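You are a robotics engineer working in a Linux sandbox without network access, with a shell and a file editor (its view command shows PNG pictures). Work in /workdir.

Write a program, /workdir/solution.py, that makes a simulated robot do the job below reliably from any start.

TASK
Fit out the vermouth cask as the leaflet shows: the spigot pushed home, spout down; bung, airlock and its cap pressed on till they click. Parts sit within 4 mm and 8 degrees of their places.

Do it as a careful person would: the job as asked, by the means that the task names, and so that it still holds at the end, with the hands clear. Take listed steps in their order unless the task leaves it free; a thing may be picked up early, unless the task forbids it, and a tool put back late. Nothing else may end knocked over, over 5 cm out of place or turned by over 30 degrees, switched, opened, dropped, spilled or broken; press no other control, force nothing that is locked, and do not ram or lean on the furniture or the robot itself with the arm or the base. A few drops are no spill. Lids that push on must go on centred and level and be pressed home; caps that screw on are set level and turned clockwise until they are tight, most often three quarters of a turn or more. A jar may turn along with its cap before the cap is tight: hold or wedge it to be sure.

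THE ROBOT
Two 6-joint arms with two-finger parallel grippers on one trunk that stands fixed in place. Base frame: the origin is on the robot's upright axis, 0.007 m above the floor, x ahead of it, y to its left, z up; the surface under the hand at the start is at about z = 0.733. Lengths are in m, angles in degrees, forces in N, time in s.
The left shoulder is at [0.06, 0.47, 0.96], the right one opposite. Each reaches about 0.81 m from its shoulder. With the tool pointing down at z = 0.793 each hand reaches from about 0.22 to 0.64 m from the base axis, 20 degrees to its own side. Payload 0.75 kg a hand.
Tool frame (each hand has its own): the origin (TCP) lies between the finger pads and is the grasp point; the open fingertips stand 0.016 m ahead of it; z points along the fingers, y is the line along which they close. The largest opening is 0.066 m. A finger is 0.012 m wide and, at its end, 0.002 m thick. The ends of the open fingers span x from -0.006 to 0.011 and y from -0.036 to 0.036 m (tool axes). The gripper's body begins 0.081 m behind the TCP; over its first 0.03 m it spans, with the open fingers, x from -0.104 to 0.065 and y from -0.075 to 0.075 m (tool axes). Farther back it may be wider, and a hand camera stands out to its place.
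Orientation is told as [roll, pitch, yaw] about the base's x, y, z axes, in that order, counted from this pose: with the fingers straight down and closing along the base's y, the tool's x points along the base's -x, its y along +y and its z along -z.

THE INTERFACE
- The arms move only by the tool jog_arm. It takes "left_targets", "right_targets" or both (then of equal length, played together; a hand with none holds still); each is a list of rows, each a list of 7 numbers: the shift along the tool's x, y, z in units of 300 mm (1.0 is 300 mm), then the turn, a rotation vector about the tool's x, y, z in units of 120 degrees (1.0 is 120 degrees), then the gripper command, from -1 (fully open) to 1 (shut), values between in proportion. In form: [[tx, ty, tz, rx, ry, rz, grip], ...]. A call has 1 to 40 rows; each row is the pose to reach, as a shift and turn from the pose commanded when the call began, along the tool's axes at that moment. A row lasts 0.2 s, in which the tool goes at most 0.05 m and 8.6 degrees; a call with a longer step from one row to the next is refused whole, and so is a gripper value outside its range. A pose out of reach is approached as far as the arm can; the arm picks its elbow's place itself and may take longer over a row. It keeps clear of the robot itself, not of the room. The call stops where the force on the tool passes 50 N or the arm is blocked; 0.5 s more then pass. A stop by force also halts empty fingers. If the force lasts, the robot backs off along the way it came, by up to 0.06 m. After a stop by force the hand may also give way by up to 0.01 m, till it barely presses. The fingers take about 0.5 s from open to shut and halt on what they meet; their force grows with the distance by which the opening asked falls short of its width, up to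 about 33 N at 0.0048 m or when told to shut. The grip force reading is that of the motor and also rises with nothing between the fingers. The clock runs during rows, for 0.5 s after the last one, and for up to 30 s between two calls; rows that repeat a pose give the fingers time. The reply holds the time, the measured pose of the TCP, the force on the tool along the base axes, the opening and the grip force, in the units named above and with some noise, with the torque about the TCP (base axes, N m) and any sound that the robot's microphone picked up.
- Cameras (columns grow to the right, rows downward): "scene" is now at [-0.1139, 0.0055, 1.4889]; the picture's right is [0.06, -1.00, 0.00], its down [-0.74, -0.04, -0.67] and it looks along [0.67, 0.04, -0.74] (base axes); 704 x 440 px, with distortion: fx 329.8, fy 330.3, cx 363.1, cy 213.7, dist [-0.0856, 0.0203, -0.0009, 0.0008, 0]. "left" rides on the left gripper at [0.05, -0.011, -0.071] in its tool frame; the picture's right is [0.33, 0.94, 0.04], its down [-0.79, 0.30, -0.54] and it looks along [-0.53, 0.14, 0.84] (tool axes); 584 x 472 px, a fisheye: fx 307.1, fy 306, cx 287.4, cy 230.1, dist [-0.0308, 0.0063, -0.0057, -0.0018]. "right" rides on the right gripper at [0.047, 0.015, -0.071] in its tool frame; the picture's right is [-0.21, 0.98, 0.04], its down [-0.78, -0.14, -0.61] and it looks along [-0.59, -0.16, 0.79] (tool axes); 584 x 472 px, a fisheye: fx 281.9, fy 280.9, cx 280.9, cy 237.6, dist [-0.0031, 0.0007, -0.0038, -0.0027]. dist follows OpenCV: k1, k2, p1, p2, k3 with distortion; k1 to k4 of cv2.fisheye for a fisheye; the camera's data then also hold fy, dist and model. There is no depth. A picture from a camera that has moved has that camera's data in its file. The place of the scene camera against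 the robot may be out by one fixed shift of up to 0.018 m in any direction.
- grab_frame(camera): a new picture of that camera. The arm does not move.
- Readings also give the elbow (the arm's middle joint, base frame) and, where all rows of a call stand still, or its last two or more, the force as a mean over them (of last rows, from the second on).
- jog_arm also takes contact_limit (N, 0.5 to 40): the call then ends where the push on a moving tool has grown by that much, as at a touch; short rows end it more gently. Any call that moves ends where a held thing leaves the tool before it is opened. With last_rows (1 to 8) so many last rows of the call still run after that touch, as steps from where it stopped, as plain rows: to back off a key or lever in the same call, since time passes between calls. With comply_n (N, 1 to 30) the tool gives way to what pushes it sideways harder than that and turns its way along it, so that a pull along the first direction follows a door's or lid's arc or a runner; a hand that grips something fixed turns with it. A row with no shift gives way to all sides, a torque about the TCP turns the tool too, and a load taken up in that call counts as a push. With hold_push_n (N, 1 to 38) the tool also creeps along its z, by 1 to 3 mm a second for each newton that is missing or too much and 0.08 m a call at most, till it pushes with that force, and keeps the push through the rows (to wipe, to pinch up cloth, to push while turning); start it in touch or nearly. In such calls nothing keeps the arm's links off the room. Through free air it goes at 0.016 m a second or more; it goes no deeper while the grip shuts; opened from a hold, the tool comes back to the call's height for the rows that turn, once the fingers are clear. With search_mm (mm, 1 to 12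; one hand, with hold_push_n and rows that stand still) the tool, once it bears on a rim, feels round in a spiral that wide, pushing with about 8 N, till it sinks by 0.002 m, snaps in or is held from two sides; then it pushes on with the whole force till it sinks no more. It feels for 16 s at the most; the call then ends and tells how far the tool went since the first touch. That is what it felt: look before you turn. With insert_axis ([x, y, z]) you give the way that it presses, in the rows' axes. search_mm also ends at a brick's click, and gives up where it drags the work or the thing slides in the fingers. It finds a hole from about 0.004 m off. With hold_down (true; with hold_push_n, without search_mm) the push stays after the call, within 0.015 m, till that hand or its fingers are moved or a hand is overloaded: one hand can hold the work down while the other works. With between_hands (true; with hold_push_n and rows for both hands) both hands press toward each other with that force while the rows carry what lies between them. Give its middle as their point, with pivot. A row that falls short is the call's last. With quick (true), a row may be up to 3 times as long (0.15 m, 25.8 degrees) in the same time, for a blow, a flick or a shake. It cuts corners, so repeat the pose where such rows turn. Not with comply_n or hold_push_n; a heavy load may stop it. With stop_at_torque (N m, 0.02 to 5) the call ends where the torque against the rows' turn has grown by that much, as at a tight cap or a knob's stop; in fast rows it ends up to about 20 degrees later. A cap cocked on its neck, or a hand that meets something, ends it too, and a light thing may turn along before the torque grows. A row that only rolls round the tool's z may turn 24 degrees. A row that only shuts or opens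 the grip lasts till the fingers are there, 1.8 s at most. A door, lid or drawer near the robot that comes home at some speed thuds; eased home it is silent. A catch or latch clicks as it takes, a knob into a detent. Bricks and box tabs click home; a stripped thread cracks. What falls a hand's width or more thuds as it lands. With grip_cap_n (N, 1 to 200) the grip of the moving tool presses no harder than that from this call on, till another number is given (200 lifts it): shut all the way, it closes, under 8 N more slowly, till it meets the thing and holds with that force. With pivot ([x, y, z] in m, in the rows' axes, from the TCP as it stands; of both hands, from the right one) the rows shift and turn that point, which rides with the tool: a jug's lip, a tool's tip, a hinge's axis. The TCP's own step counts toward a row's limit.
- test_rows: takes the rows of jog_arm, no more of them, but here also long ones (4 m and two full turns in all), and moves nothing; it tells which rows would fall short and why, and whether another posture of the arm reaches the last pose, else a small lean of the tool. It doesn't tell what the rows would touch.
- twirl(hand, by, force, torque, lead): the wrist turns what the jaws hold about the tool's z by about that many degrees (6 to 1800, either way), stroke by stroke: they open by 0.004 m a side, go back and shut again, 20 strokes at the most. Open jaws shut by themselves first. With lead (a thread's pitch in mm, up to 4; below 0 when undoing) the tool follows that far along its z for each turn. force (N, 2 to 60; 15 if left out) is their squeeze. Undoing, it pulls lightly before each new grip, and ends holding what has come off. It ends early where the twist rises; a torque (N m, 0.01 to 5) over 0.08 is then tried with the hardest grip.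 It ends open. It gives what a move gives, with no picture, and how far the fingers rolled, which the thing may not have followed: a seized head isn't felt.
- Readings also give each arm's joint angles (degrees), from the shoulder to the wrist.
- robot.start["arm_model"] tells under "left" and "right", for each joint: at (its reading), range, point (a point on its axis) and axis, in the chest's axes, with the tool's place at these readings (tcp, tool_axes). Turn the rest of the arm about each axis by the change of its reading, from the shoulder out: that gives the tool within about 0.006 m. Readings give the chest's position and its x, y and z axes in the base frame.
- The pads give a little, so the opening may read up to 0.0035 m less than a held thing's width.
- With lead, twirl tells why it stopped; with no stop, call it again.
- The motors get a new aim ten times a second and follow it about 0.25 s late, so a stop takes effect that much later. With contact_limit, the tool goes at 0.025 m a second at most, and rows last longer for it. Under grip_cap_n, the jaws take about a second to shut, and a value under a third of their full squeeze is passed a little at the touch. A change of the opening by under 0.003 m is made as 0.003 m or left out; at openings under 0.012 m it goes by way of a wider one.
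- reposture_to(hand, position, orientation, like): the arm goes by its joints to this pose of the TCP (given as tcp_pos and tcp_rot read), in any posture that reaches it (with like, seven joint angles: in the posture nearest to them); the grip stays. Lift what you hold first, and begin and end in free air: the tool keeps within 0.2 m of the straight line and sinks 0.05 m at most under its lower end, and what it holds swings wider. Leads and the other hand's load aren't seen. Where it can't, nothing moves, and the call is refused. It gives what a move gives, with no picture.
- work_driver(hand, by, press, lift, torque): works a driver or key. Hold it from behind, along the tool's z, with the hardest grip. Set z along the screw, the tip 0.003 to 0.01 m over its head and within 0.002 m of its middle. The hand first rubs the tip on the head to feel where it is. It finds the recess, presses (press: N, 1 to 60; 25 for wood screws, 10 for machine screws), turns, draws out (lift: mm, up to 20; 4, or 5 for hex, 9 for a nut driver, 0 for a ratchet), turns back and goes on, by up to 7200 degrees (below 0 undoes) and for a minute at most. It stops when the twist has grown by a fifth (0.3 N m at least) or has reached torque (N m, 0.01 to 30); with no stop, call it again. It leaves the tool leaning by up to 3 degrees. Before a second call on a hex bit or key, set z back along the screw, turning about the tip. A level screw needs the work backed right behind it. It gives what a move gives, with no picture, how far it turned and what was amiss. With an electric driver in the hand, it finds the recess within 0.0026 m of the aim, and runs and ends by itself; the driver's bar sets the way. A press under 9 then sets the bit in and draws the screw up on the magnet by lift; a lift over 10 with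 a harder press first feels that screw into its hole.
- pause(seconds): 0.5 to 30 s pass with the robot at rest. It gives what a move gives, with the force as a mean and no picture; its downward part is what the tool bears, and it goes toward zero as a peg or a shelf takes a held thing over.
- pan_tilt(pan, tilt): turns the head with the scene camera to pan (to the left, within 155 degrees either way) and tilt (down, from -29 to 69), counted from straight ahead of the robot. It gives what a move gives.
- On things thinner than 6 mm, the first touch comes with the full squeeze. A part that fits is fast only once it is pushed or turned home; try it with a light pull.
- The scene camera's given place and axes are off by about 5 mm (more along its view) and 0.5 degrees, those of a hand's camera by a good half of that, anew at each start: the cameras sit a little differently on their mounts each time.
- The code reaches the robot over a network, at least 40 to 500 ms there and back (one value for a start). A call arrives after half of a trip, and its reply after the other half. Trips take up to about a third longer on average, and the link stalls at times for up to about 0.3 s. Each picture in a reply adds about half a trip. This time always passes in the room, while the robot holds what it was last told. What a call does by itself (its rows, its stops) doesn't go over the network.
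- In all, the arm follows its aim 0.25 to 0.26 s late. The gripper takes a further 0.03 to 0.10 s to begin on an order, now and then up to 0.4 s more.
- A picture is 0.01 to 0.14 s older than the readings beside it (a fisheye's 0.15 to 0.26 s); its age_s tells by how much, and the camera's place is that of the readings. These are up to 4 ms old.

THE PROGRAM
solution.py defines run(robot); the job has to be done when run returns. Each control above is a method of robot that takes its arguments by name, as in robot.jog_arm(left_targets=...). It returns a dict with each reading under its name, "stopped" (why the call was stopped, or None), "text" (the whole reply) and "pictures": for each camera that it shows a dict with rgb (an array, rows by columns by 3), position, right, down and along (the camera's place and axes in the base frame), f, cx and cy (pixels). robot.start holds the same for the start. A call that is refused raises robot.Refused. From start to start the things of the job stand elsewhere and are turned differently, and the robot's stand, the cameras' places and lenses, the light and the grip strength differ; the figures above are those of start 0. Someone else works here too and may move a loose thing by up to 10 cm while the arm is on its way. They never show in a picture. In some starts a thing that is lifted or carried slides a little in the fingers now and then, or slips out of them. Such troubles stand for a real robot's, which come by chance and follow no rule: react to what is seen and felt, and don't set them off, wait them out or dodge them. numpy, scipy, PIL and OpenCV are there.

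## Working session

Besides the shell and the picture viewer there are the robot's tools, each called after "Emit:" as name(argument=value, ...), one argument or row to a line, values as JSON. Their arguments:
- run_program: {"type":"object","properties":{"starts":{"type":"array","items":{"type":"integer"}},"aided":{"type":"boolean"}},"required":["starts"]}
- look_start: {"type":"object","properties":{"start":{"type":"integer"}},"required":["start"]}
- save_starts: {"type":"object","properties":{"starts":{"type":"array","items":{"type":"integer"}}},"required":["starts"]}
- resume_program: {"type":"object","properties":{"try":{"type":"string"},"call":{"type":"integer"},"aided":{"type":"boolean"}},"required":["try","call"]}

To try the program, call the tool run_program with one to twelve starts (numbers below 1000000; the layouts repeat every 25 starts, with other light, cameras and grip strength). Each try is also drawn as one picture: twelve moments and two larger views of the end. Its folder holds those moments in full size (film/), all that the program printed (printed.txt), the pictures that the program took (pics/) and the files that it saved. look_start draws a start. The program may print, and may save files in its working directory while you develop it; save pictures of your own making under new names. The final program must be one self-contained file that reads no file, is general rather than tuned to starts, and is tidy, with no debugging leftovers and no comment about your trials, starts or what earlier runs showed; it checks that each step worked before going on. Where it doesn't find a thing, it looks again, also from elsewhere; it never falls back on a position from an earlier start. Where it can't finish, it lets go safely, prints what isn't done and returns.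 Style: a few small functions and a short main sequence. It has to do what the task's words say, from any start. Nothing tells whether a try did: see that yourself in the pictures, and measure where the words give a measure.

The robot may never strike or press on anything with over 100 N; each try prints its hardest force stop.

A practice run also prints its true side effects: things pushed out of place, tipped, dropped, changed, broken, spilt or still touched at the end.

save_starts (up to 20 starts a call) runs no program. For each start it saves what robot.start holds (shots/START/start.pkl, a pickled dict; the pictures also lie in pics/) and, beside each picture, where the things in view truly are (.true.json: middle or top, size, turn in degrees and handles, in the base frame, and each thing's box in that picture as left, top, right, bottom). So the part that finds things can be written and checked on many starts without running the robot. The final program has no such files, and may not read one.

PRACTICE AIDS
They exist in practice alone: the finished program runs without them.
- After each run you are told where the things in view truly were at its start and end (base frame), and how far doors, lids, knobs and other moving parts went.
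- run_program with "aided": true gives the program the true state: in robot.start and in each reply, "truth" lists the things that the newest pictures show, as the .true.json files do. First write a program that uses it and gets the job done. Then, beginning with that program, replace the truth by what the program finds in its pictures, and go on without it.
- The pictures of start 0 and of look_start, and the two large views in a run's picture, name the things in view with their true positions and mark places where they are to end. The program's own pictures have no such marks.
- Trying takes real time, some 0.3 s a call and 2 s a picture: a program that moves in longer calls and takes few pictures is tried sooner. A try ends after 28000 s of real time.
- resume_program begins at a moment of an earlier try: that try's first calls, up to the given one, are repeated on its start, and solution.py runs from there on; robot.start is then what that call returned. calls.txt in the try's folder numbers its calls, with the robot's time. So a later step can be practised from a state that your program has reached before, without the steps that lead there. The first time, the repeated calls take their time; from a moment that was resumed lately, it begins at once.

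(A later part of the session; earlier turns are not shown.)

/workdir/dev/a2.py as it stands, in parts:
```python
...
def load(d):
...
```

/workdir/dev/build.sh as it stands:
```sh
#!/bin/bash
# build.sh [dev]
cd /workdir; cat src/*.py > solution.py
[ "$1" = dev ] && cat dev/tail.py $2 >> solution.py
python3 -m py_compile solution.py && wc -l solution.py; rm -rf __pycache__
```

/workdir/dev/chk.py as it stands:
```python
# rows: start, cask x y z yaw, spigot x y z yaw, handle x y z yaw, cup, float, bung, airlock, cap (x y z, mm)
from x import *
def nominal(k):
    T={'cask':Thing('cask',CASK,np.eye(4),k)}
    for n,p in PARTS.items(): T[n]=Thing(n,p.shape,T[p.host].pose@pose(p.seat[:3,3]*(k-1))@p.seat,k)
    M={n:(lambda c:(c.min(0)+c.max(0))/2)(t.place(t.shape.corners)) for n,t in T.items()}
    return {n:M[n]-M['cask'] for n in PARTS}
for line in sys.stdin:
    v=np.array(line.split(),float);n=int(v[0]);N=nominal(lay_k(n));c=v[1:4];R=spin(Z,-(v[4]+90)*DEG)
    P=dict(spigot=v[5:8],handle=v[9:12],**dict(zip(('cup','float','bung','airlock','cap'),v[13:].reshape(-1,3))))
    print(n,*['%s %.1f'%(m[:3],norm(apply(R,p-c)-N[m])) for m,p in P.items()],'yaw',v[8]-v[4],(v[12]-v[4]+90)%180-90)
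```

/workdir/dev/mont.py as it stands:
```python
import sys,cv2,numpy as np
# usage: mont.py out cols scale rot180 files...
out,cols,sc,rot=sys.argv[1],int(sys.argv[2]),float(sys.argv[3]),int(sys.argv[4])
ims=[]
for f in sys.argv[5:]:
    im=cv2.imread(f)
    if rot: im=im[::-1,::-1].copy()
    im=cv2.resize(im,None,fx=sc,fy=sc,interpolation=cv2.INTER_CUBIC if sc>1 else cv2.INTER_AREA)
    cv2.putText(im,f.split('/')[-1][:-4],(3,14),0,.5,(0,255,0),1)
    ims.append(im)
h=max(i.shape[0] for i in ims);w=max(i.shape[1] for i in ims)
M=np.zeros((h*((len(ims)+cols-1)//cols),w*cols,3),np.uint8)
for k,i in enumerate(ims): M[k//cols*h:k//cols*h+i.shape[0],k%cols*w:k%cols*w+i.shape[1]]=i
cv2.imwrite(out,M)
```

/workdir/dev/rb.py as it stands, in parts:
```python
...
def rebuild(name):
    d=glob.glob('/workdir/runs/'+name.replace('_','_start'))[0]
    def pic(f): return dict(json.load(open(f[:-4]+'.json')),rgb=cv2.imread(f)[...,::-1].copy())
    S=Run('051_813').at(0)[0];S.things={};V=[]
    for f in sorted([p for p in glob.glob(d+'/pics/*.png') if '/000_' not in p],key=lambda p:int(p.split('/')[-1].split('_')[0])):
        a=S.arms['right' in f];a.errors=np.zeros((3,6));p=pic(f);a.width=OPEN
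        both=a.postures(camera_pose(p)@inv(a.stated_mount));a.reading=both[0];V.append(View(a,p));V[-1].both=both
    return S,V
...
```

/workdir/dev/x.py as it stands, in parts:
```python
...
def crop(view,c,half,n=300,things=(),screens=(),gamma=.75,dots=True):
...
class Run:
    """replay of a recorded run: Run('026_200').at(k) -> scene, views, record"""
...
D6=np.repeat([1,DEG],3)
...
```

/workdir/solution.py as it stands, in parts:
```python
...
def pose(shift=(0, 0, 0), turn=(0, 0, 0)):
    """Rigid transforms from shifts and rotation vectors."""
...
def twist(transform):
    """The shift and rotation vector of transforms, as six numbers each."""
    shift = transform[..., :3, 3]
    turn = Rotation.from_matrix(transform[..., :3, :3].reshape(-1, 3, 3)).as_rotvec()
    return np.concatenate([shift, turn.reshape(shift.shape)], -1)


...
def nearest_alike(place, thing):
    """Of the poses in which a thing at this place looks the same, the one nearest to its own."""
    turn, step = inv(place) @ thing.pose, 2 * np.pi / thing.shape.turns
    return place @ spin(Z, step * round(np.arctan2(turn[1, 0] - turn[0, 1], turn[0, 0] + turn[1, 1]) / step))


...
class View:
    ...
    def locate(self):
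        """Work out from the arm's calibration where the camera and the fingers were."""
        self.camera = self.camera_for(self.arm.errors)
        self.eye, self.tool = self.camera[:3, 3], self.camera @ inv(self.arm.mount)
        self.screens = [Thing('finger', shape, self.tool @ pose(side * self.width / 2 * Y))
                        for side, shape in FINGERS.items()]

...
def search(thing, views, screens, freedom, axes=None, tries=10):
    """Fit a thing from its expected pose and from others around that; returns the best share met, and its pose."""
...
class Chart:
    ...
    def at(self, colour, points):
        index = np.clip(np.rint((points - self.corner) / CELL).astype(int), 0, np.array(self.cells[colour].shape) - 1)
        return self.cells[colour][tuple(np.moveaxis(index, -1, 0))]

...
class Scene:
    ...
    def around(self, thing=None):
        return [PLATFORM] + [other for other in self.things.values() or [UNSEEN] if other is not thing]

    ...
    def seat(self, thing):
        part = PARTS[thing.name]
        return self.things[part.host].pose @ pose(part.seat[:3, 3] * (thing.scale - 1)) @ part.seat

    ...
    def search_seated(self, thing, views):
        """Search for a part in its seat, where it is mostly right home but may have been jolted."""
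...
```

Emit:
run_program(
  starts=[1000,1001,1003,1004,1005,1006,1007,1008,1009,1010,1011,1012],
)

```text
start 1000: the program ran to its end; ended at 723 s after 313 calls; force stops 0; side effects: none; picture: runs/064_start1000/film.png
truly, at the start (base frame, m): vermouth cask middle [0.46, -0.038, 0.827], turned -94.0 degrees; wooden spigot middle [0.635, 0.276, 0.746], turned -50.0 degrees; spigot handle middle [0.407, 0.121, 0.752], turned -90.0 degrees; copper drip cup middle [0.357, 0.243, 0.746], turned 59.0 degrees; airlock float middle [0.561, -0.212, 0.758], turned -90.0 degrees; bored bung middle [0.272, -0.377, 0.746], turned -157.0 degrees; airlock body middle [0.307, -0.155, 0.752], turned 87.0 degrees; airlock cap middle [0.28, -0.238, 0.746], turned 161.0 degrees; fittings block middle [0.46, -0.346, 0.744], turned -83.0 degrees; tap rest middle [0.579, 0.169, 0.753], turned -97.0 degrees
truly, at the end (base frame, m): vermouth cask middle [0.46, -0.039, 0.827], turned -94.0 degrees; wooden spigot middle [0.394, -0.034, 0.801], turned -94.0 degrees; spigot handle middle [0.36, -0.031, 0.822], turned -94.0 degrees; copper drip cup middle [0.36, -0.032, 0.757], turned -4.0 degrees; airlock float middle [0.504, -0.041, 0.969], turned -114.0 degrees; bored bung middle [0.504, -0.042, 0.922], turned 99.0 degrees; airlock body middle [0.504, -0.042, 0.951], turned -147.0 degrees; airlock cap middle [0.504, -0.042, 0.988], turned 71.0 degrees; fittings block middle [0.46, -0.346, 0.744], turned -83.0 degrees
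All parts are fitted.

start 1001: the program ran to its end; ended at 675 s after 275 calls; force stops 0; side effects: none; picture: runs/064_start1001/film.png
truly, at the start (base frame, m): vermouth cask middle [0.392, 0.012, 0.834], turned -103.0 degrees; wooden spigot middle [0.393, 0.299, 0.753], turned -9.0 degrees; spigot handle middle [0.342, 0.23, 0.761], turned 36.0 degrees; copper drip cup middle [0.217, -0.342, 0.754], turned -88.0 degrees; airlock float middle [0.239, -0.222, 0.766], turned 152.0 degrees; bored bung middle [0.237, -0.063, 0.754], turned 136.0 degrees; airlock body middle [0.514, -0.171, 0.76], turned -89.0 degrees; airlock cap middle [0.502, 0.188, 0.754], turned 28.0 degrees; fittings block middle [0.406, -0.249, 0.78], turned -88.0 degrees; tap rest middle [0.437, 0.236, 0.761], turned -99.0 degrees
truly, at the end (base frame, m): vermouth cask middle [0.392, 0.011, 0.834], turned -102.0 degrees; wooden spigot middle [0.328, 0.025, 0.808], turned -103.0 degrees; spigot handle middle [0.294, 0.033, 0.829], turned -103.0 degrees; copper drip cup middle [0.297, 0.032, 0.766], turned 50.0 degrees; airlock float middle [0.435, 0.003, 0.975], turned 53.0 degrees; bored bung middle [0.434, 0.002, 0.928], turned 41.0 degrees; airlock body middle [0.434, 0.002, 0.957], turned -95.0 degrees; airlock cap middle [0.434, 0.002, 0.993], turned 63.0 degrees; fittings block middle [0.406, -0.249, 0.78], turned -88.0 degrees; tap rest middle [0.437, 0.236, 0.761], turned -99.0 degrees
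All parts are fitted.

start 1003: the program ran to its end; ended at 829 s after 404 calls; force stops 0; side effects: none; picture: runs/064_start1003/film.png
truly, at the start (base frame, m): vermouth cask middle [0.459, 0.181, 0.828], turned -109.0 degrees; wooden spigot middle [0.44, 0.369, 0.746], turned 60.0 degrees; spigot handle middle [0.256, -0.026, 0.753], turned 122.0 degrees; copper drip cup middle [0.605, 0.344, 0.746], turned -3.0 degrees; airlock float middle [0.366, 0.026, 0.758], turned 120.0 degrees; bored bung middle [0.447, -0.264, 0.746], turned 168.0 degrees; airlock body middle [0.48, 0.03, 0.752], turned 131.0 degrees; airlock cap middle [0.347, -0.155, 0.746], turned 153.0 degrees; tap rest middle [0.525, 0.323, 0.753], turned -100.0 degrees; fittings block middle [0.496, -0.154, 0.744], turned -65.0 degrees
truly, at the end (base frame, m): vermouth cask middle [0.459, 0.181, 0.828], turned -109.0 degrees; wooden spigot middle [0.397, 0.203, 0.801], turned -109.0 degrees; spigot handle middle [0.364, 0.214, 0.823], turned 71.0 degrees; copper drip cup middle [0.364, 0.214, 0.758], turned 116.0 degrees; airlock float middle [0.502, 0.167, 0.971], turned 178.0 degrees; bored bung middle [0.501, 0.166, 0.924], turned 40.0 degrees; airlock body middle [0.501, 0.166, 0.952], turned -154.0 degrees; airlock cap middle [0.501, 0.166, 0.99], turned -138.0 degrees; tap rest middle [0.525, 0.323, 0.753], turned -100.0 degrees
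Looking again, because the cup is not where it should be
All parts are fitted.

start 1004: the program ran to its end; ended at 858 s after 404 calls; force stops 1, the hardest at 50 N; side effects: none; picture: runs/064_start1004/film.png
truly, at the start (base frame, m): vermouth cask middle [0.332, 0.129, 0.832], turned -103.0 degrees; wooden spigot middle [0.248, 0.428, 0.752], turned 24.0 degrees; spigot handle middle [0.593, -0.083, 0.758], turned 102.0 degrees; copper drip cup middle [0.314, -0.15, 0.752], turned -25.0 degrees; airlock float middle [0.263, -0.045, 0.764], turned -17.0 degrees; bored bung middle [0.473, -0.242, 0.752], turned -54.0 degrees; airlock body middle [0.324, -0.266, 0.757], turned 21.0 degrees; airlock cap middle [0.22, 0.311, 0.752], turned -38.0 degrees; fittings block middle [0.477, -0.091, 0.75], turned -52.0 degrees; tap rest middle [0.338, 0.299, 0.759], turned -136.0 degrees; leaflet middle [0.601, 0.286, 0.868], turned -81.0 degrees
truly, at the end (base frame, m): vermouth cask middle [0.333, 0.129, 0.832], turned -103.0 degrees; wooden spigot middle [0.269, 0.143, 0.806], turned -103.0 degrees; spigot handle middle [0.235, 0.152, 0.828], turned 77.0 degrees; copper drip cup middle [0.239, 0.153, 0.766], turned -173.0 degrees; airlock float middle [0.375, 0.119, 0.974], turned 11.0 degrees; bored bung middle [0.375, 0.119, 0.927], turned 16.0 degrees; airlock body middle [0.375, 0.119, 0.956], turned -111.0 degrees; airlock cap middle [0.375, 0.119, 0.993], turned 118.0 degrees; tap rest middle [0.338, 0.299, 0.759], turned -136.0 degrees; leaflet middle [0.601, 0.286, 0.868], turned -81.0 degrees
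Looking again, because the spigot is not where it should be
All parts are fitted.

start 1005: the program ran to its end; ended at 786 s after 363 calls; force stops 0; side effects: none; picture: runs/064_start1005/film.png
truly, at the start (base frame, m): vermouth cask middle [0.341, 0.093, 0.843], turned -81.0 degrees; wooden spigot middle [0.384, 0.259, 0.762], turned 20.0 degrees; spigot handle middle [0.557, -0.067, 0.769], turned 95.0 degrees; copper drip cup middle [0.235, 0.371, 0.762], turned 175.0 degrees; airlock float middle [0.299, -0.025, 0.774], turned -168.0 degrees; bored bung middle [0.445, -0.213, 0.762], turned -86.0 degrees; airlock body middle [0.227, -0.156, 0.768], turned 104.0 degrees; airlock cap middle [0.374, -0.153, 0.762], turned 26.0 degrees; fittings block middle [0.483, -0.092, 0.76], turned -81.0 degrees; tap rest middle [0.385, 0.371, 0.769], turned -56.0 degrees; leaflet middle [0.553, 0.363, 0.878], turned -81.0 degrees
truly, at the end (base frame, m): vermouth cask middle [0.341, 0.093, 0.843], turned -81.0 degrees; wooden spigot middle [0.277, 0.083, 0.817], turned -81.0 degrees; spigot handle middle [0.243, 0.078, 0.838], turned 101.0 degrees; copper drip cup middle [0.243, 0.077, 0.774], turned 1.0 degrees; airlock float middle [0.384, 0.1, 0.984], turned 114.0 degrees; bored bung middle [0.384, 0.1, 0.937], turned -133.0 degrees; airlock body middle [0.384, 0.1, 0.966], turned -133.0 degrees; airlock cap middle [0.384, 0.1, 1.003], turned 56.0 degrees; tap rest middle [0.385, 0.371, 0.769], turned -56.0 degrees; leaflet middle [0.553, 0.363, 0.878], turned -81.0 degrees
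Looking again, because the cup is not where it should be
All parts are fitted.

start 1006: the program ran to its end; ended at 548 s after 283 calls; force stops 0; side effects: none; picture: runs/064_start1006/film.png
truly, at the start (base frame, m): vermouth cask middle [0.379, 0.101, 0.836], turned -87.0 degrees; wooden spigot middle [0.448, 0.384, 0.746], turned 82.0 degrees; spigot handle middle [0.271, -0.229, 0.754], turned 108.0 degrees; copper drip cup middle [0.327, -0.047, 0.746], turned 138.0 degrees; airlock float middle [0.569, -0.174, 0.759], turned -72.0 degrees; bored bung middle [0.535, -0.108, 0.746], turned -137.0 degrees; airlock body middle [0.427, -0.255, 0.757], turned -128.0 degrees; airlock cap middle [0.315, 0.241, 0.746], turned 0.0 degrees; fittings block middle [0.441, -0.144, 0.744], turned -85.0 degrees; leaflet middle [0.638, 0.294, 0.874], turned -87.0 degrees; tap rest middle [0.366, 0.382, 0.754], turned -69.0 degrees
truly, at the end (base frame, m): vermouth cask middle [0.379, 0.101, 0.836], turned -87.0 degrees; wooden spigot middle [0.307, 0.098, 0.807], turned -87.0 degrees; spigot handle middle [0.268, 0.095, 0.831], turned -87.0 degrees; copper drip cup middle [0.269, 0.097, 0.759], turned 163.0 degrees; airlock float middle [0.426, 0.103, 0.993], turned -78.0 degrees; bored bung middle [0.427, 0.104, 0.941], turned -93.0 degrees; airlock body middle [0.427, 0.104, 0.973], turned -73.0 degrees; airlock cap middle [0.427, 0.104, 1.014], turned 112.0 degrees; tap rest middle [0.366, 0.382, 0.754], turned -69.0 degrees
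All parts are fitted.

start 1007: the program ran to its end; ended at 619 s after 300 calls; force stops 0; side effects: none; picture: runs/064_start1007/film.png
truly, at the start (base frame, m): vermouth cask middle [0.347, 0.111, 0.834], turned -98.0 degrees; wooden spigot middle [0.296, 0.347, 0.744], turned 79.0 degrees; spigot handle middle [0.38, -0.244, 0.751], turned 113.0 degrees; copper drip cup middle [0.253, 0.361, 0.744], turned -137.0 degrees; airlock float middle [0.344, -0.281, 0.757], turned 62.0 degrees; bored bung middle [0.227, -0.215, 0.744], turned -169.0 degrees; airlock body middle [0.42, -0.023, 0.75], turned -42.0 degrees; airlock cap middle [0.321, -0.148, 0.744], turned 80.0 degrees; fittings block middle [0.456, -0.173, 0.742], turned -91.0 degrees
truly, at the end (base frame, m): vermouth cask middle [0.347, 0.112, 0.834], turned -98.0 degrees; wooden spigot middle [0.275, 0.122, 0.805], turned -98.0 degrees; spigot handle middle [0.237, 0.128, 0.829], turned -101.0 degrees; copper drip cup middle [0.238, 0.129, 0.757], turned 80.0 degrees; airlock float middle [0.396, 0.105, 0.992], turned 35.0 degrees; bored bung middle [0.395, 0.104, 0.94], turned 56.0 degrees; airlock body middle [0.395, 0.104, 0.972], turned -106.0 degrees; airlock cap middle [0.395, 0.104, 1.013], turned 78.0 degrees; tap rest middle [0.446, 0.333, 0.752], turned -57.0 degrees
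All parts are fitted.

start 1008: the program ran to its end; ended at 822 s after 398 calls; force stops 0; side effects: none; picture: runs/064_start1008/film.png
truly, at the start (base frame, m): vermouth cask middle [0.405, 0.203, 0.84], turned -91.0 degrees; wooden spigot middle [0.512, 0.487, 0.749], turned -36.0 degrees; spigot handle middle [0.289, -0.095, 0.756], turned -59.0 degrees; copper drip cup middle [0.325, 0.411, 0.749], turned -138.0 degrees; airlock float middle [0.371, 0.069, 0.762], turned -144.0 degrees; bored bung middle [0.431, -0.207, 0.749], turned 3.0 degrees; airlock body middle [0.593, 0.025, 0.755], turned 49.0 degrees; airlock cap middle [0.366, -0.214, 0.749], turned -87.0 degrees; tap rest middle [0.418, 0.379, 0.757], turned -136.0 degrees; leaflet middle [0.687, 0.3, 0.866], turned -85.0 degrees; fittings block middle [0.497, -0.112, 0.747], turned -45.0 degrees
truly, at the end (base frame, m): vermouth cask middle [0.405, 0.203, 0.84], turned -91.0 degrees; wooden spigot middle [0.331, 0.204, 0.811], turned -91.0 degrees; spigot handle middle [0.292, 0.205, 0.835], turned -91.0 degrees; copper drip cup middle [0.292, 0.204, 0.762], turned 97.0 degrees; airlock float middle [0.455, 0.201, 1.001], turned 148.0 degrees; bored bung middle [0.454, 0.202, 0.948], turned -22.0 degrees; airlock body middle [0.454, 0.202, 0.98], turned 136.0 degrees; airlock cap middle [0.454, 0.202, 1.022], turned 119.0 degrees; tap rest middle [0.418, 0.379, 0.757], turned -136.0 degrees
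Looking again, because the cap is not where it should be
All parts are fitted.

start 1009: the program ran to its end; ended at 630 s after 314 calls; force stops 0; side effects: none; picture: runs/064_start1009/film.png
truly, at the start (base frame, m): vermouth cask middle [0.44, 0.154, 0.836], turned -105.0 degrees; wooden spigot middle [0.542, 0.282, 0.754], turned -121.0 degrees; spigot handle middle [0.249, -0.203, 0.757], turned -159.0 degrees; copper drip cup middle [0.333, 0.412, 0.75], turned -108.0 degrees; airlock float middle [0.337, -0.005, 0.763], turned 57.0 degrees; bored bung middle [0.395, 0.008, 0.75], turned -102.0 degrees; airlock body middle [0.236, -0.066, 0.756], turned 121.0 degrees; airlock cap middle [0.547, 0.011, 0.75], turned -51.0 degrees; fittings block middle [0.494, -0.175, 0.748], turned -121.0 degrees; tap rest middle [0.495, 0.318, 0.758], turned -107.0 degrees
truly, at the end (base frame, m): vermouth cask middle [0.44, 0.154, 0.836], turned -105.0 degrees; wooden spigot middle [0.372, 0.172, 0.808], turned -105.0 degrees; spigot handle middle [0.337, 0.181, 0.831], turned 75.0 degrees; copper drip cup middle [0.339, 0.182, 0.762], turned 104.0 degrees; airlock float middle [0.485, 0.142, 0.987], turned 100.0 degrees; bored bung middle [0.485, 0.142, 0.937], turned -122.0 degrees; airlock body middle [0.485, 0.142, 0.967], turned 95.0 degrees; airlock cap middle [0.485, 0.142, 1.006], turned 42.0 degrees; tap rest middle [0.494, 0.318, 0.758], turned -107.0 degrees
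All parts are fitted.

start 1010: the program ran to its end; ended at 977 s after 423 calls; force stops 0; side effects: none; picture: runs/064_start1010/film.png
truly, at the start (base frame, m): vermouth cask middle [0.492, 0.091, 0.84], turned -89.0 degrees; wooden spigot middle [0.489, 0.358, 0.755], turned -85.0 degrees; spigot handle middle [0.31, -0.222, 0.762], turned -18.0 degrees; copper drip cup middle [0.506, 0.265, 0.755], turned -20.0 degrees; airlock float middle [0.418, -0.108, 0.767], turned -38.0 degrees; bored bung middle [0.334, -0.121, 0.755], turned 137.0 degrees; airlock body middle [0.249, -0.212, 0.761], turned 66.0 degrees; airlock cap middle [0.657, -0.174, 0.755], turned -177.0 degrees; fittings block middle [0.541, -0.211, 0.753], turned -79.0 degrees; tap rest middle [0.61, 0.271, 0.762], turned -115.0 degrees
truly, at the end (base frame, m): vermouth cask middle [0.491, 0.092, 0.84], turned -89.0 degrees; wooden spigot middle [0.422, 0.091, 0.813], turned -89.0 degrees; spigot handle middle [0.385, 0.09, 0.835], turned -90.0 degrees; copper drip cup middle [0.385, 0.09, 0.767], turned 76.0 degrees; airlock float middle [0.537, 0.091, 0.991], turned -42.0 degrees; bored bung middle [0.537, 0.092, 0.941], turned 163.0 degrees; airlock body middle [0.537, 0.092, 0.971], turned -111.0 degrees; airlock cap middle [0.537, 0.092, 1.011], turned -146.0 degrees
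Looking again, because the spigot is not where it should be
All parts are fitted.

start 1011: the program ran to its end; ended at 864 s after 370 calls; force stops 0; side effects: none; picture: runs/064_start1011/film.png
truly, at the start (base frame, m): vermouth cask middle [0.394, 0.13, 0.833], turned -70.0 degrees; wooden spigot middle [0.408, 0.28, 0.75], turned -147.0 degrees; spigot handle middle [0.474, -0.044, 0.757], turned 176.0 degrees; copper drip cup middle [0.237, 0.408, 0.75], turned 155.0 degrees; airlock float middle [0.363, -0.057, 0.762], turned 43.0 degrees; bored bung middle [0.61, -0.171, 0.75], turned 125.0 degrees; airlock cap middle [0.406, -0.211, 0.75], turned -89.0 degrees; tap rest middle [0.311, 0.349, 0.757], turned -99.0 degrees; leaflet middle [0.524, 0.431, 0.873], turned -58.0 degrees; fittings block middle [0.586, -0.045, 0.748], turned -71.0 degrees
truly, at the end (base frame, m): vermouth cask middle [0.396, 0.129, 0.833], turned -71.0 degrees; wooden spigot middle [0.332, 0.107, 0.806], turned -71.0 degrees; spigot handle middle [0.298, 0.095, 0.829], turned 109.0 degrees; copper drip cup middle [0.299, 0.095, 0.762], turned 8.0 degrees; airlock float middle [0.439, 0.144, 0.98], turned 61.0 degrees; bored bung middle [0.438, 0.143, 0.932], turned 115.0 degrees; airlock body middle [0.438, 0.143, 0.961], turned 143.0 degrees; airlock cap middle [0.438, 0.143, 1.0], turned -97.0 degrees; tap rest middle [0.311, 0.349, 0.757], turned -99.0 degrees; leaflet middle [0.524, 0.431, 0.873], turned -58.0 degrees
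All parts are fitted.

start 1012: the program ran to its end; ended at 619 s after 287 calls; force stops 0; side effects: none; picture: runs/064_start1012/film.png
truly, at the start (base frame, m): vermouth cask middle [0.381, 0.04, 0.837], turned -79.0 degrees; wooden spigot middle [0.443, 0.287, 0.751], turned 52.0 degrees; spigot handle middle [0.274, -0.223, 0.758], turned 65.0 degrees; copper drip cup middle [0.286, 0.324, 0.751], turned -38.0 degrees; airlock float middle [0.349, -0.216, 0.764], turned -45.0 degrees; bored bung middle [0.54, -0.1, 0.751], turned 3.0 degrees; airlock body middle [0.333, -0.091, 0.757], turned -179.0 degrees; airlock cap middle [0.529, -0.331, 0.751], turned -108.0 degrees; tap rest middle [0.489, 0.225, 0.759], turned -92.0 degrees; fittings block middle [0.476, -0.225, 0.749], turned -112.0 degrees
truly, at the end (base frame, m): vermouth cask middle [0.381, 0.04, 0.837], turned -79.0 degrees; wooden spigot middle [0.313, 0.027, 0.81], turned -79.0 degrees; spigot handle middle [0.277, 0.02, 0.832], turned -80.0 degrees; copper drip cup middle [0.277, 0.02, 0.764], turned -149.0 degrees; airlock float middle [0.426, 0.048, 0.989], turned -97.0 degrees; bored bung middle [0.427, 0.048, 0.939], turned -2.0 degrees; airlock body middle [0.427, 0.048, 0.969], turned -177.0 degrees; airlock cap middle [0.427, 0.048, 1.009], turned -141.0 degrees; fittings block middle [0.476, -0.225, 0.749], turned -112.0 degrees; tap rest middle [0.489, 0.225, 0.759], turned -92.0 degrees
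All parts are fitted.
```

```bash
cd /workdir/dev; python chk.py <<'EOF'
0 460 -39 827 -94 394 -34 801 -94 360 -31 822 -94 360 -32 757 504 -41 969 504 -42 922 504 -42 951 504 -42 988
1 392 11 834 -102 328 25 808 -103 294 33 829 -103 297 32 766 435 3 975 434 2 928 434 2 957 434 2 993
3 459 181 828 -109 397 203 801 -109 364 214 823 71 364 214 758 502 167 971 501 166 924 501 166 952 501 166 990
4 333 129 832 -103 269 143 806 -103 235 152 828 77 239 153 766 375 119 974 375 119 927 375 119 956 375 119 993
5 341 93 843 -81 277 83 817 -81 243 78 838 101 243 77 774 384 100 984 384 100 937 384 100 966 384 100 1003
6 379 101 836 -87 307 98 807 -87 268 95 831 -87 269 97 759 426 103 993 427 104 941 427 104 973 427 104 1014
7 347 112 834 -98 275 122 805 -98 237 128 829 -101 238 129 757 396 105 992 395 104 940 395 104 972 395 104 1013
8 405 203 840 -91 331 204 811 -91 292 205 835 -91 292 204 762 455 201 1001 454 202 948 454 202 980 454 202 1022
9 440 154 836 -105 372 172 808 -105 337 181 831 75 339 182 762 485 142 987 485 142 937 485 142 967 485 142 1006
10 491 92 840 -89 422 91 813 -89 385 90 835 -90 385 90 767 537 91 991 537 92 941 537 92 971 537 92 1011
11 396 129 833 -71 332 107 806 -71 298 95 829 109 299 95 762 439 144 980 438 143 932 438 143 961 438 143 1000
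12 381 40 837 -79 313 27 810 -79 277 20 832 -80 277 20 764 426 48 989 427 48 939 427 48 969 427 48 1009
EOF
ls ../runs/064_start1004; grep -v "jog_arm$\|grab_frame$\|reposture_to$" ../runs/064_start1004/calls.txt | head; cat ns.py
```

```text
0 spi 1.4 han 3.7 cup 1.3 flo 1.9 bun 0.3 air 0.8 cap 0.9 yaw 0.0 0.0
1 spi 1.8 han 4.4 cup 0.9 flo 2.9 bun 0.4 air 1.7 cap 1.3 yaw -1.0 -1.0
3 spi 2.5 han 3.5 cup 0.8 flo 2.0 bun 0.7 air 0.7 cap 1.0 yaw 0.0 0.0
4 spi 1.8 han 2.9 cup 4.3 flo 2.1 bun 0.6 air 1.3 cap 1.5 yaw 0.0 0.0
5 spi 1.9 han 3.6 cup 1.1 flo 1.7 bun 0.3 air 0.8 cap 1.3 yaw 0.0 2.0
6 spi 2.3 han 3.5 cup 1.9 flo 2.3 bun 0.6 air 1.0 cap 1.2 yaw 0.0 0.0
7 spi 1.9 han 3.4 cup 1.7 flo 2.2 bun 1.3 air 1.7 cap 1.7 yaw 0.0 -3.0
8 spi 1.5 han 3.4 cup 1.7 flo 3.2 bun 1.1 air 1.3 cap 1.8 yaw 0.0 0.0
9 spi 2.0 han 3.6 cup 1.1 flo 2.4 bun 0.5 air 0.7 cap 0.7 yaw 0.0 0.0
10 spi 1.5 han 3.5 cup 1.4 flo 3.2 bun 1.1 air 1.2 cap 2.1 yaw 0.0 -1.0
11 spi 1.8 han 2.7 cup 1.0 flo 2.3 bun 1.4 air 1.4 cap 2.2 yaw 0.0 0.0
12 spi 1.5 han 3.4 cup 1.0 flo 3.1 bun 1.5 air 1.6 cap 2.3 yaw 0.0 -1.0
calls.txt
film
film.png
pics
printed.txt
solution.py
# ns.py run [before after]: the pictures around each re-survey of an unrecorded run
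import sys,glob,json,subprocess,numpy as np
F=[];b,a=int(sys.argv[1]),int(sys.argv[2])
for name in sys.argv[3:]:
    d=glob.glob('/workdir/runs/'+name.replace('_','_start'))[0]
    P=sorted([p for p in glob.glob(d+'/pics/*.png') if '/000_' not in p],key=lambda p:int(p.split('/')[-1].split('_')[0]))
    s=''.join('L' if 'left' in p else 'R' for p in P);z=np.array([json.load(open(p[:-4]+'.json'))['position'][2] for p in P])
    for k in range(1,len(P)):
        if s[k:k+16]=='L'*8+'R'*8 and (z[k:k+16]>1.07).all(): F+=P[k-b:k]+P[k+16:k+16+a];print(name,k)
subprocess.run(['python','/workdir/dev/mont.py','/workdir/dev/v.jpg',str(a+b),str(round(3/(a+b),2)),'1']+F)
```

View /workdir/runs/064_start1004/film.png

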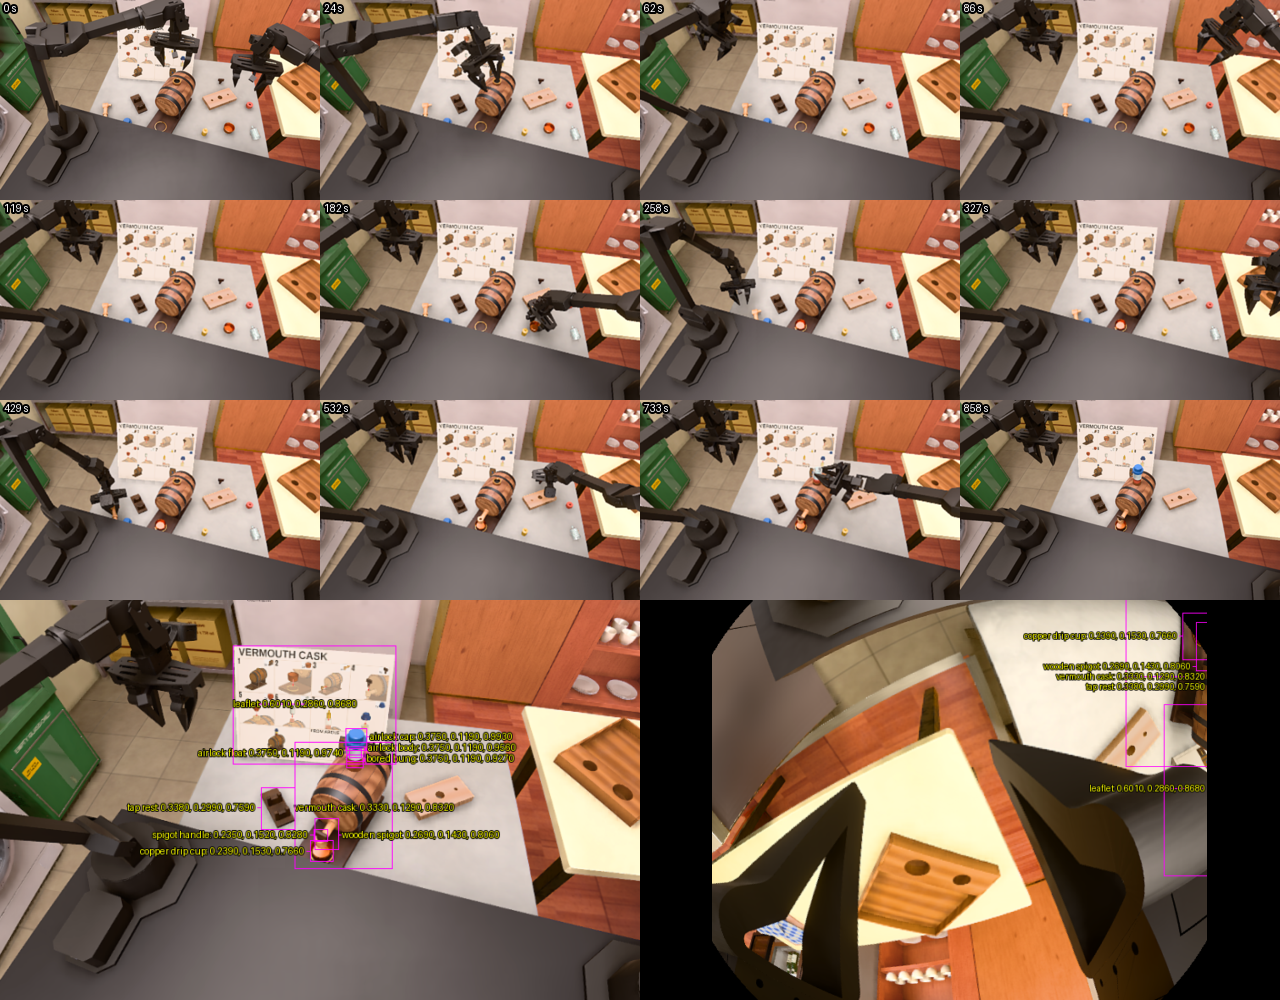

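```bash
cd /workdir/dev; cat rb.py; python - <<'EOF'
import glob,json,numpy as np,cv2
d='/workdir/runs/064_start1004'
P=sorted([p for p in glob.glob(d+'/pics/*.png') if '/000_' not in p],key=lambda p:int(p.split('/')[-1].split('_')[0]))
for k,p in enumerate(P):
    j=json.load(open(p[:-4]+'.json'));e=np.array(j['position'])*1e3;v=np.array([239,153,766])-e
    if np.linalg.norm(v)<260 and v@j['along']/np.linalg.norm(v)>.6: print(k,p.split('/')[-1],e.round(),round(np.linalg.norm(v)))
EOF
```

```text
# rebuild views of a run without recorder
from x import *
import json
def rebuild(name):
    d=glob.glob('/workdir/runs/'+name.replace('_','_start'))[0]
    def pic(f): return dict(json.load(open(f[:-4]+'.json')),rgb=cv2.imread(f)[...,::-1].copy())
    S=Run('051_813').at(0)[0];S.things={};V=[]
    for f in sorted([p for p in glob.glob(d+'/pics/*.png') if '/000_' not in p],key=lambda p:int(p.split('/')[-1].split('_')[0])):
        a=S.arms['right' in f];a.errors=np.zeros((3,6));p=pic(f);a.width=OPEN
        both=a.postures(camera_pose(p)@inv(a.stated_mount));a.reading=both[0];V.append(View(a,p));V[-1].both=both
    return S,V
if __name__=='__main__':
    S,V=rebuild('050_813');R=Run('051_813').at(1)[0]
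    for a,b in zip(S.arms,R.arms): a.errors=b.errors
    for v in V:v.locate()
    S.things=R.things;cases=[]
    for k in(96,116,133,150,167,184,201,221):
        W=V[k:k+16];cask=replace(S.things['cask'],pose=find_cask(W).pose);known=[PLATFORM,cask,S.things['leaflet'],S.things['block']]
        S.things['cask']=cask
        for n in('cup','spigot','handle'): S.things[n]=replace(S.things[n],pose=S.seat(S.things[n]));known.append(S.things[n])
        cases.append((W,known,S.things['bung']))
    pickle.dump(cases,open('/tmp/bung.pkl','wb'))
20 124_left.png [269. 178. 882.] 122
21 127_left.png [277. 174. 875.] 117
22 130_left.png [277. 175. 863.] 107
23 137_left.png [270. 170. 909.] 147
42 229_left.png [162. 205. 866.] 137
43 231_left.png [172. 202. 867.] 131
44 234_left.png [186. 199. 867.] 123
45 240_left.png [193. 227. 896.] 156
46 246_left.png [168.  77. 893.] 164
47 252_left.png [184. 103. 859.] 119
48 260_left.png [189. 148. 934.] 175
50 278_right.png [255. 128. 964.] 201
51 280_right.png [257. 124. 959.] 196
52 286_right.png [258. 126. 946.] 183
53 297_right.png [240. 113. 976.] 213
54 307_left.png [253. 176. 979.] 214
55 311_left.png [263. 185. 934.] 173
56 323_left.png [272. 158. 979.] 215
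77 448_left.png [292. 161. 974.] 214
```

```bash
cd /workdir/dev; cat > c1004.py <<'EOF'
from rb import *
S,V=rebuild('064_1004')
ims=[]
for k in (22,23,42,45,46,48):
    v=V[k];c=np.array([239,153,760.])
    ims.append(crop(v,c,55,420))
cv2.imwrite('/tmp/a.png',np.vstack([np.hstack(ims[:3]),np.hstack(ims[3:])]))
EOF
python c1004.py; sed -n 120,142p ../runs/064_start1004/calls.txt | tr '\n' ';'
```

```text
120 269.2 s jog_arm;121 269.3 s grab_frame;122 270.2 s reposture_to;123 274.8 s jog_arm;124 274.9 s grab_frame;125 275.8 s reposture_to;126 278.7 s jog_arm;127 281.5 s jog_arm;128 281.6 s grab_frame;129 282.5 s reposture_to;130 286.8 s jog_arm;131 286.9 s grab_frame;132 287.1 s grab_frame;133 288.0 s reposture_to;134 292.1 s jog_arm;135 296.1 s jog_arm;136 299.9 s jog_arm;137 303.7 s jog_arm;138 303.8 s grab_frame;139 304.8 s reposture_to;140 309.6 s jog_arm;141 309.7 s grab_frame;142 310.6 s reposture_to;
```

View /tmp/a.png

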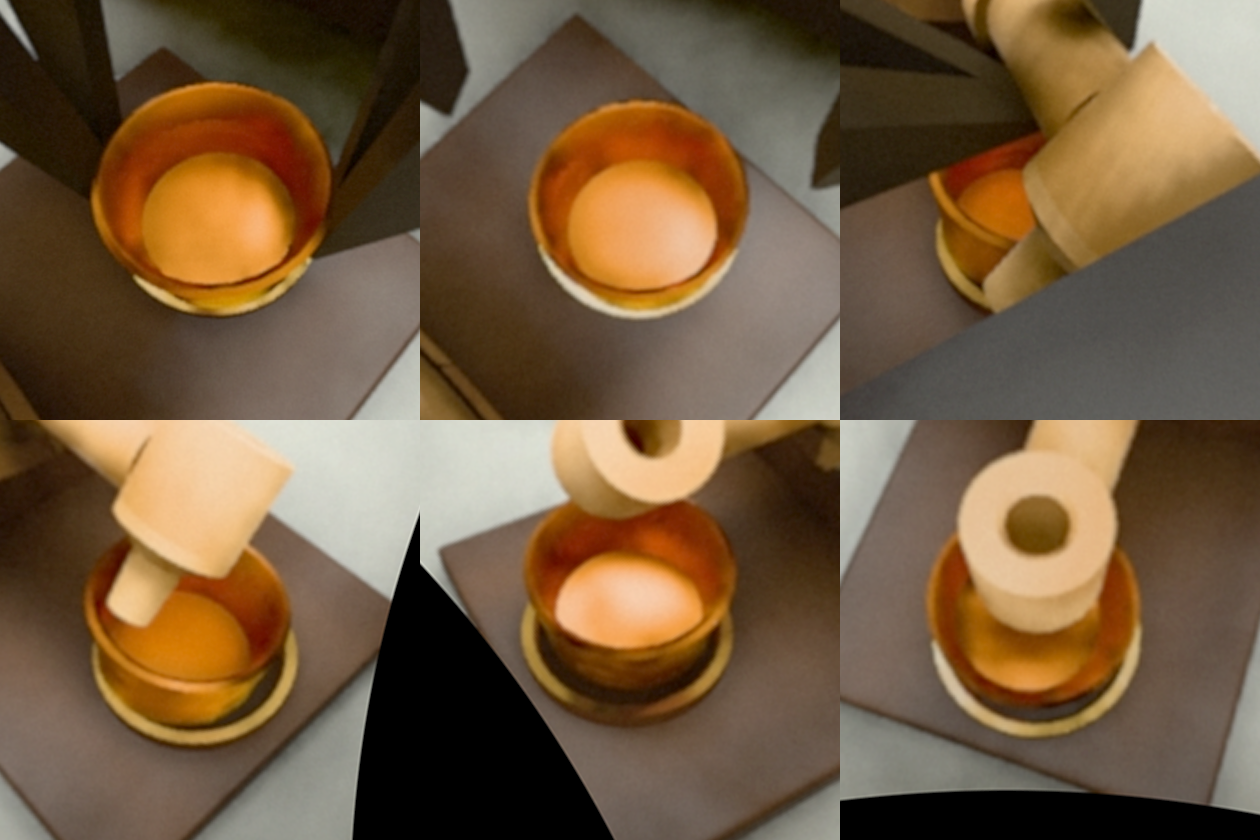

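```bash
cd /workdir/dev; python tr.py 058_829 cup,cask 2>&1 | head -12; cat tr.py | head -20; ls ../runs/064_start1004/pics | grep png | tr '\n' ' ' | cut -c1-900; grep -n grab ../runs/064_start1004/calls.txt | awk '{print $1,$2}' | sed 's/^[0-9]*://' | tr '\n' ';' | cut -c1-900; ./build.sh dev
```

```text
60 #0 None | cask 332 129 832 -103 739 925
60 #0 None | cup 314 -150 752 -25 739 764
75 #5 cup | cup 334 -11 784 -28 771 797
84 #6 cup | cup 334 -9 752 -28 739 764
99 #10 cup | cup 235 154 785 -68 772 797
101 #11 cup | cup 236 154 775 -68 762 788
104 #12 cup | cup 236 153 765 -68 752 778
110 #13 cup | cup 236 152 763 -68 751 776
# tr.py run [names]: changes of the true poses over a run
from x import *
R=Run(sys.argv[1]);names=sys.argv[2].split(',');last={};lo,hi=map(int,sys.argv[3:5]) if len(sys.argv)>3 else (0,9999)
for k,r in enumerate(R.rec):
    for v in r['views']:
        for t in v['pic']['truth'] or []:
            n=NAMES.get(t['name'])
            if n in names:
                s=np.r_[np.array(t['centre'])*1e3,t['yaw'],np.array(t['foot_top_z'])*1e3].round().astype(int)
                if (n not in last or np.abs(s-last[n]).max()>1):
                    last[n]=s
                    if lo<=r['call']<=hi: print(r['call'],'#%d'%k,r['name'],'|',n,*s)
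000_left.png 000_right.png 000_scene.png 008_left.png 012_left.png 016_left.png 020_left.png 025_left.png 031_left.png 035_left.png 040_left.png 047_right.png 051_right.png 055_right.png 058_right.png 064_right.png 069_right.png 072_right.png 078_right.png 085_right.png 095_right.png 104_right.png 115_left.png 124_left.png 127_left.png 130_left.png 137_left.png 143_left.png 149_left.png 153_left.png 157_left.png 160_left.png 161_left.png 168_left.png 172_left.png 176_left.png 183_right.png 186_right.png 190_right.png 194_right.png 195_right.png 200_right.png 204_right.png 208_right.png 217_left.png 229_left.png 231_left.png 234_left.png 240_left.png 246_left.png 252_left.png 260_left.png 268_right.png 278_right.png 280_right.png 286_right.png 297_right.png 307_left.png 311_left.png 323_left.png 332_right.png 342_right.png 344_right.png 348_right.png 359_right.png 366_right.png 376_right.
7 11.5;10 16.9;13 22.8;16 27.7;20 38.4;24 46.1;27 51.4;31 61.1;36 69.0;39 74.5;42 80.4;45 85.2;49 96.0;53 103.7;56 109.0;60 118.7;65 159.2;74 179.7;82 191.2;91 215.2;99 228.8;101 231.0;104 234.8;110 243.5;115 257.9;121 269.3;124 274.9;128 281.6;131 286.9;132 287.1;138 303.8;141 309.7;145 319.2;151 328.0;154 332.9;158 339.6;161 344.4;162 344.6;167 359.6;170 365.0;174 374.7;182 422.0;192 454.7;194 457.2;197 461.4;203 471.4;208 483.7;214 491.8;221 508.7;229 530.3;238 545.8;240 548.6;246 557.0;256 572.1;265 597.5;269 603.6;280 625.3;289 650.6;298 666.3;300 668.5;304 673.9;315 687.9;321 704.8;331 724.3;333 726.4;336 730.7;344 741.7;352 762.8;360 775.9;362 778.2;365 782.5;371 793.6;376 803.4;385 824.1;387 826.3;390 830.1;396 838.1;400 844.2;
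1648 solution.py
```

Emit:
run_program(
  starts=[1004,1001],
  aided=true,
)

```text
start 1004: the program ran to its end; ended at 714 s after 352 calls; force stops 0; side effects: none; picture: runs/065_start1004/film.png
truly, at the start (base frame, m): vermouth cask middle [0.332, 0.129, 0.832], turned -103.0 degrees; wooden spigot middle [0.248, 0.428, 0.752], turned 24.0 degrees; spigot handle middle [0.593, -0.083, 0.758], turned 102.0 degrees; copper drip cup middle [0.314, -0.15, 0.752], turned -25.0 degrees; airlock float middle [0.263, -0.045, 0.764], turned -17.0 degrees; bored bung middle [0.473, -0.242, 0.752], turned -54.0 degrees; airlock body middle [0.324, -0.266, 0.757], turned 21.0 degrees; airlock cap middle [0.22, 0.311, 0.752], turned -38.0 degrees; fittings block middle [0.477, -0.091, 0.75], turned -52.0 degrees; tap rest middle [0.338, 0.299, 0.759], turned -136.0 degrees; leaflet middle [0.601, 0.286, 0.868], turned -81.0 degrees
truly, at the end (base frame, m): vermouth cask middle [0.333, 0.128, 0.832], turned -103.0 degrees; wooden spigot middle [0.269, 0.143, 0.806], turned -103.0 degrees; spigot handle middle [0.236, 0.151, 0.828], turned 76.0 degrees; copper drip cup middle [0.236, 0.15, 0.763], turned 21.0 degrees; airlock float middle [0.375, 0.118, 0.974], turned 10.0 degrees; bored bung middle [0.375, 0.119, 0.927], turned -87.0 degrees; airlock body middle [0.375, 0.119, 0.956], turned -121.0 degrees; airlock cap middle [0.375, 0.119, 0.993], turned 116.0 degrees; tap rest middle [0.338, 0.299, 0.759], turned -136.0 degrees; leaflet middle [0.601, 0.286, 0.868], turned -81.0 degrees
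All parts are fitted.
cupR _ cupL > spiL > spiL hanR > hanL hanL bunR > airR > floL > capL > hanL | fitted 7 | real 804 cpu 168

start 1001: the program ran to its end; ended at 868 s after 343 calls; force stops 0; side effects: none; picture: runs/065_start1001/film.png
truly, at the start (base frame, m): vermouth cask middle [0.392, 0.012, 0.834], turned -103.0 degrees; wooden spigot middle [0.393, 0.299, 0.753], turned -9.0 degrees; spigot handle middle [0.342, 0.23, 0.761], turned 36.0 degrees; copper drip cup middle [0.217, -0.342, 0.754], turned -88.0 degrees; airlock float middle [0.239, -0.222, 0.766], turned 152.0 degrees; bored bung middle [0.237, -0.063, 0.754], turned 136.0 degrees; airlock body middle [0.514, -0.171, 0.76], turned -89.0 degrees; airlock cap middle [0.502, 0.188, 0.754], turned 28.0 degrees; fittings block middle [0.406, -0.249, 0.78], turned -88.0 degrees; tap rest middle [0.437, 0.236, 0.761], turned -99.0 degrees
truly, at the end (base frame, m): vermouth cask middle [0.392, 0.012, 0.834], turned -103.0 degrees; wooden spigot middle [0.329, 0.026, 0.808], turned -103.0 degrees; spigot handle middle [0.295, 0.033, 0.83], turned -102.0 degrees; copper drip cup middle [0.297, 0.033, 0.766], turned 49.0 degrees; airlock float middle [0.435, 0.002, 0.975], turned 54.0 degrees; bored bung middle [0.434, 0.003, 0.928], turned 43.0 degrees; airlock body middle [0.434, 0.003, 0.957], turned -143.0 degrees; airlock cap middle [0.434, 0.003, 0.993], turned 110.0 degrees; fittings block middle [0.406, -0.249, 0.78], turned -88.0 degrees; tap rest middle [0.437, 0.236, 0.761], turned -99.0 degrees
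Looking again, because the airlock is not where it should be
All parts are fitted.
cupR > spiL > hanL > bunR > airR ! airR > floR > capL > hanL | fitted 7 | real 901 cpu 190
```

```bash
cd /workdir/dev; sed -i "s/def rebuild(name):/def rebuild(name,like='051_813'):/; s/S=Run('051_813').at(0)\[0\]/S=Run(like).at(0)[0]/" rb.py; cat > c1004.py <<'EOF'
from rb import *
S,V=rebuild('064_1004','065_1004');R=Run('065_1004').at(1)[0]
for a,b in zip(S.arms,R.arms): a.errors=b.errors
S.things=R.things;cask,cup=S.things['cask'],S.things['cup'];P=cask.pose.copy()
for k in (20,21,22,23,25,26,27,45,46,48,50,52,53,54,55,56,77):
    v=V[k];v.width=50 if k<23 else 60 if k==23 else 30;best=[]
    for q in v.both:
        v.reading=q;v.locate();cask.pose=P.copy();best.append((*search(cask,[v],S.around(),(3,3,.4,.2,.2,1),tries=6),q))
    met,cask.pose,v.reading=max(best,key=lambda b:b[0]);v.locate()
    if k>44: S.things['spigot'].pose=S.seat(S.things['spigot'])
    cup.pose=S.seat(cup)@pose({20:21,21:13,22:1}.get(k,0)*Z)
    o=lambda p:(twist(inv(nearest_alike(S.seat(cup),replace(cup,pose=p)))@p)/D6)[:5]
    m,p=search(cup,[v],S.around(),(3,3,3,6,6,1),cup.pose,40)
    print(k,'cask %.2f'%met,'wide %.2f'%m,o(p),*(('| program %.2f'%(r:=S.search_seated(cup,[v]))[0],o(r[1])) if k>22 else ()))
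EOF
python c1004.py
```

```text
20 cask 0.51 wide 0.63 [-2.5 -1.3 20.8  1.9 -3.6]
21 cask 0.63 wide 0.67 [-0.7 -0.4 12.3  0.3  0.3]
22 cask 0.53 wide 0.66 [-0.4  0.4  0.7 -0.   3.8]
23 cask 0.77 wide 0.70 [ 0.6  0.8  0.8 -4.2  4.6] | program 0.57 [ 0.5  1.8  0.2 -0.9  0.1]
25 cask 0.54 wide 0.39 [-1.5  1.1 -2.5 -9.9  1.3] | program 0.38 [-0.4  1.2 -0.9 -8.6 -1.7]
26 cask 0.78 wide 0.65 [ 3.6  6.  -4.3  3.1 -2. ] | program 0.48 [2.3 1.1 0.2 0.3 0.9]
27 cask 0.72 wide 0.55 [ 0.9 -1.2  0.1  6.3  3.8] | program 0.41 [ 0.3  0.2 -0.  -0.   0. ]
45 cask 0.65 wide 0.63 [-0.1  0.3 -3.1 -7.7 -8.1] | program 0.41 [ 1.5 -0.   0.   0.1  0.1]
46 cask 0.67 wide 0.60 [1.  1.4 2.4 1.  0. ] | program 0.59 [0.4 0.7 3.2 0.8 0.5]
48 cask 0.74 wide 0.63 [-3.3 -2.   2.8 -3.9  1.4] | program 0.51 [0.7 0.4 0.  0.  0. ]
50 cask 0.68 wide 0.54 [ 3.   1.8  4.1  6.8 -7. ] | program 0.52 [ 0.1 -0.2  0.3 -0.3 -0.4]
52 cask 0.67 wide 0.48 [ 1.4  0.2 -0.4 -0.3  2.1] | program 0.45 [ 2.7  1.8 -0.1 -0.   0.6]
53 cask 0.69 wide 0.62 [-0.8 -1.5  2.   3.1  1.6] | program 0.54 [ 0.6  1.2 -0.  -0.   0. ]
54 cask 0.74 wide 0.65 [-0.4 -0.7 -5.4 -1.9  1.3] | program 0.61 [ 0.2 -0.  -0.  -0.   0. ]
55 cask 0.66 wide 0.71 [ 1.3  7.  -4.3  7.4  1.9] | program 0.49 [-0.2 -0.7  0.   0.1 -0. ]
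56 cask 0.70 wide 0.60 [-0.6  2.4 -2.1  6.4 -5.4] | program 0.54 [ 0.3  1.4 -0.7  0.1  0.2]
77 cask 0.60 wide 0.65 [ 2.2  7.1  1.3 11.   0.9] | program 0.49 [ 0.7  1.5 -0.4 -0.8 -0.2]
```

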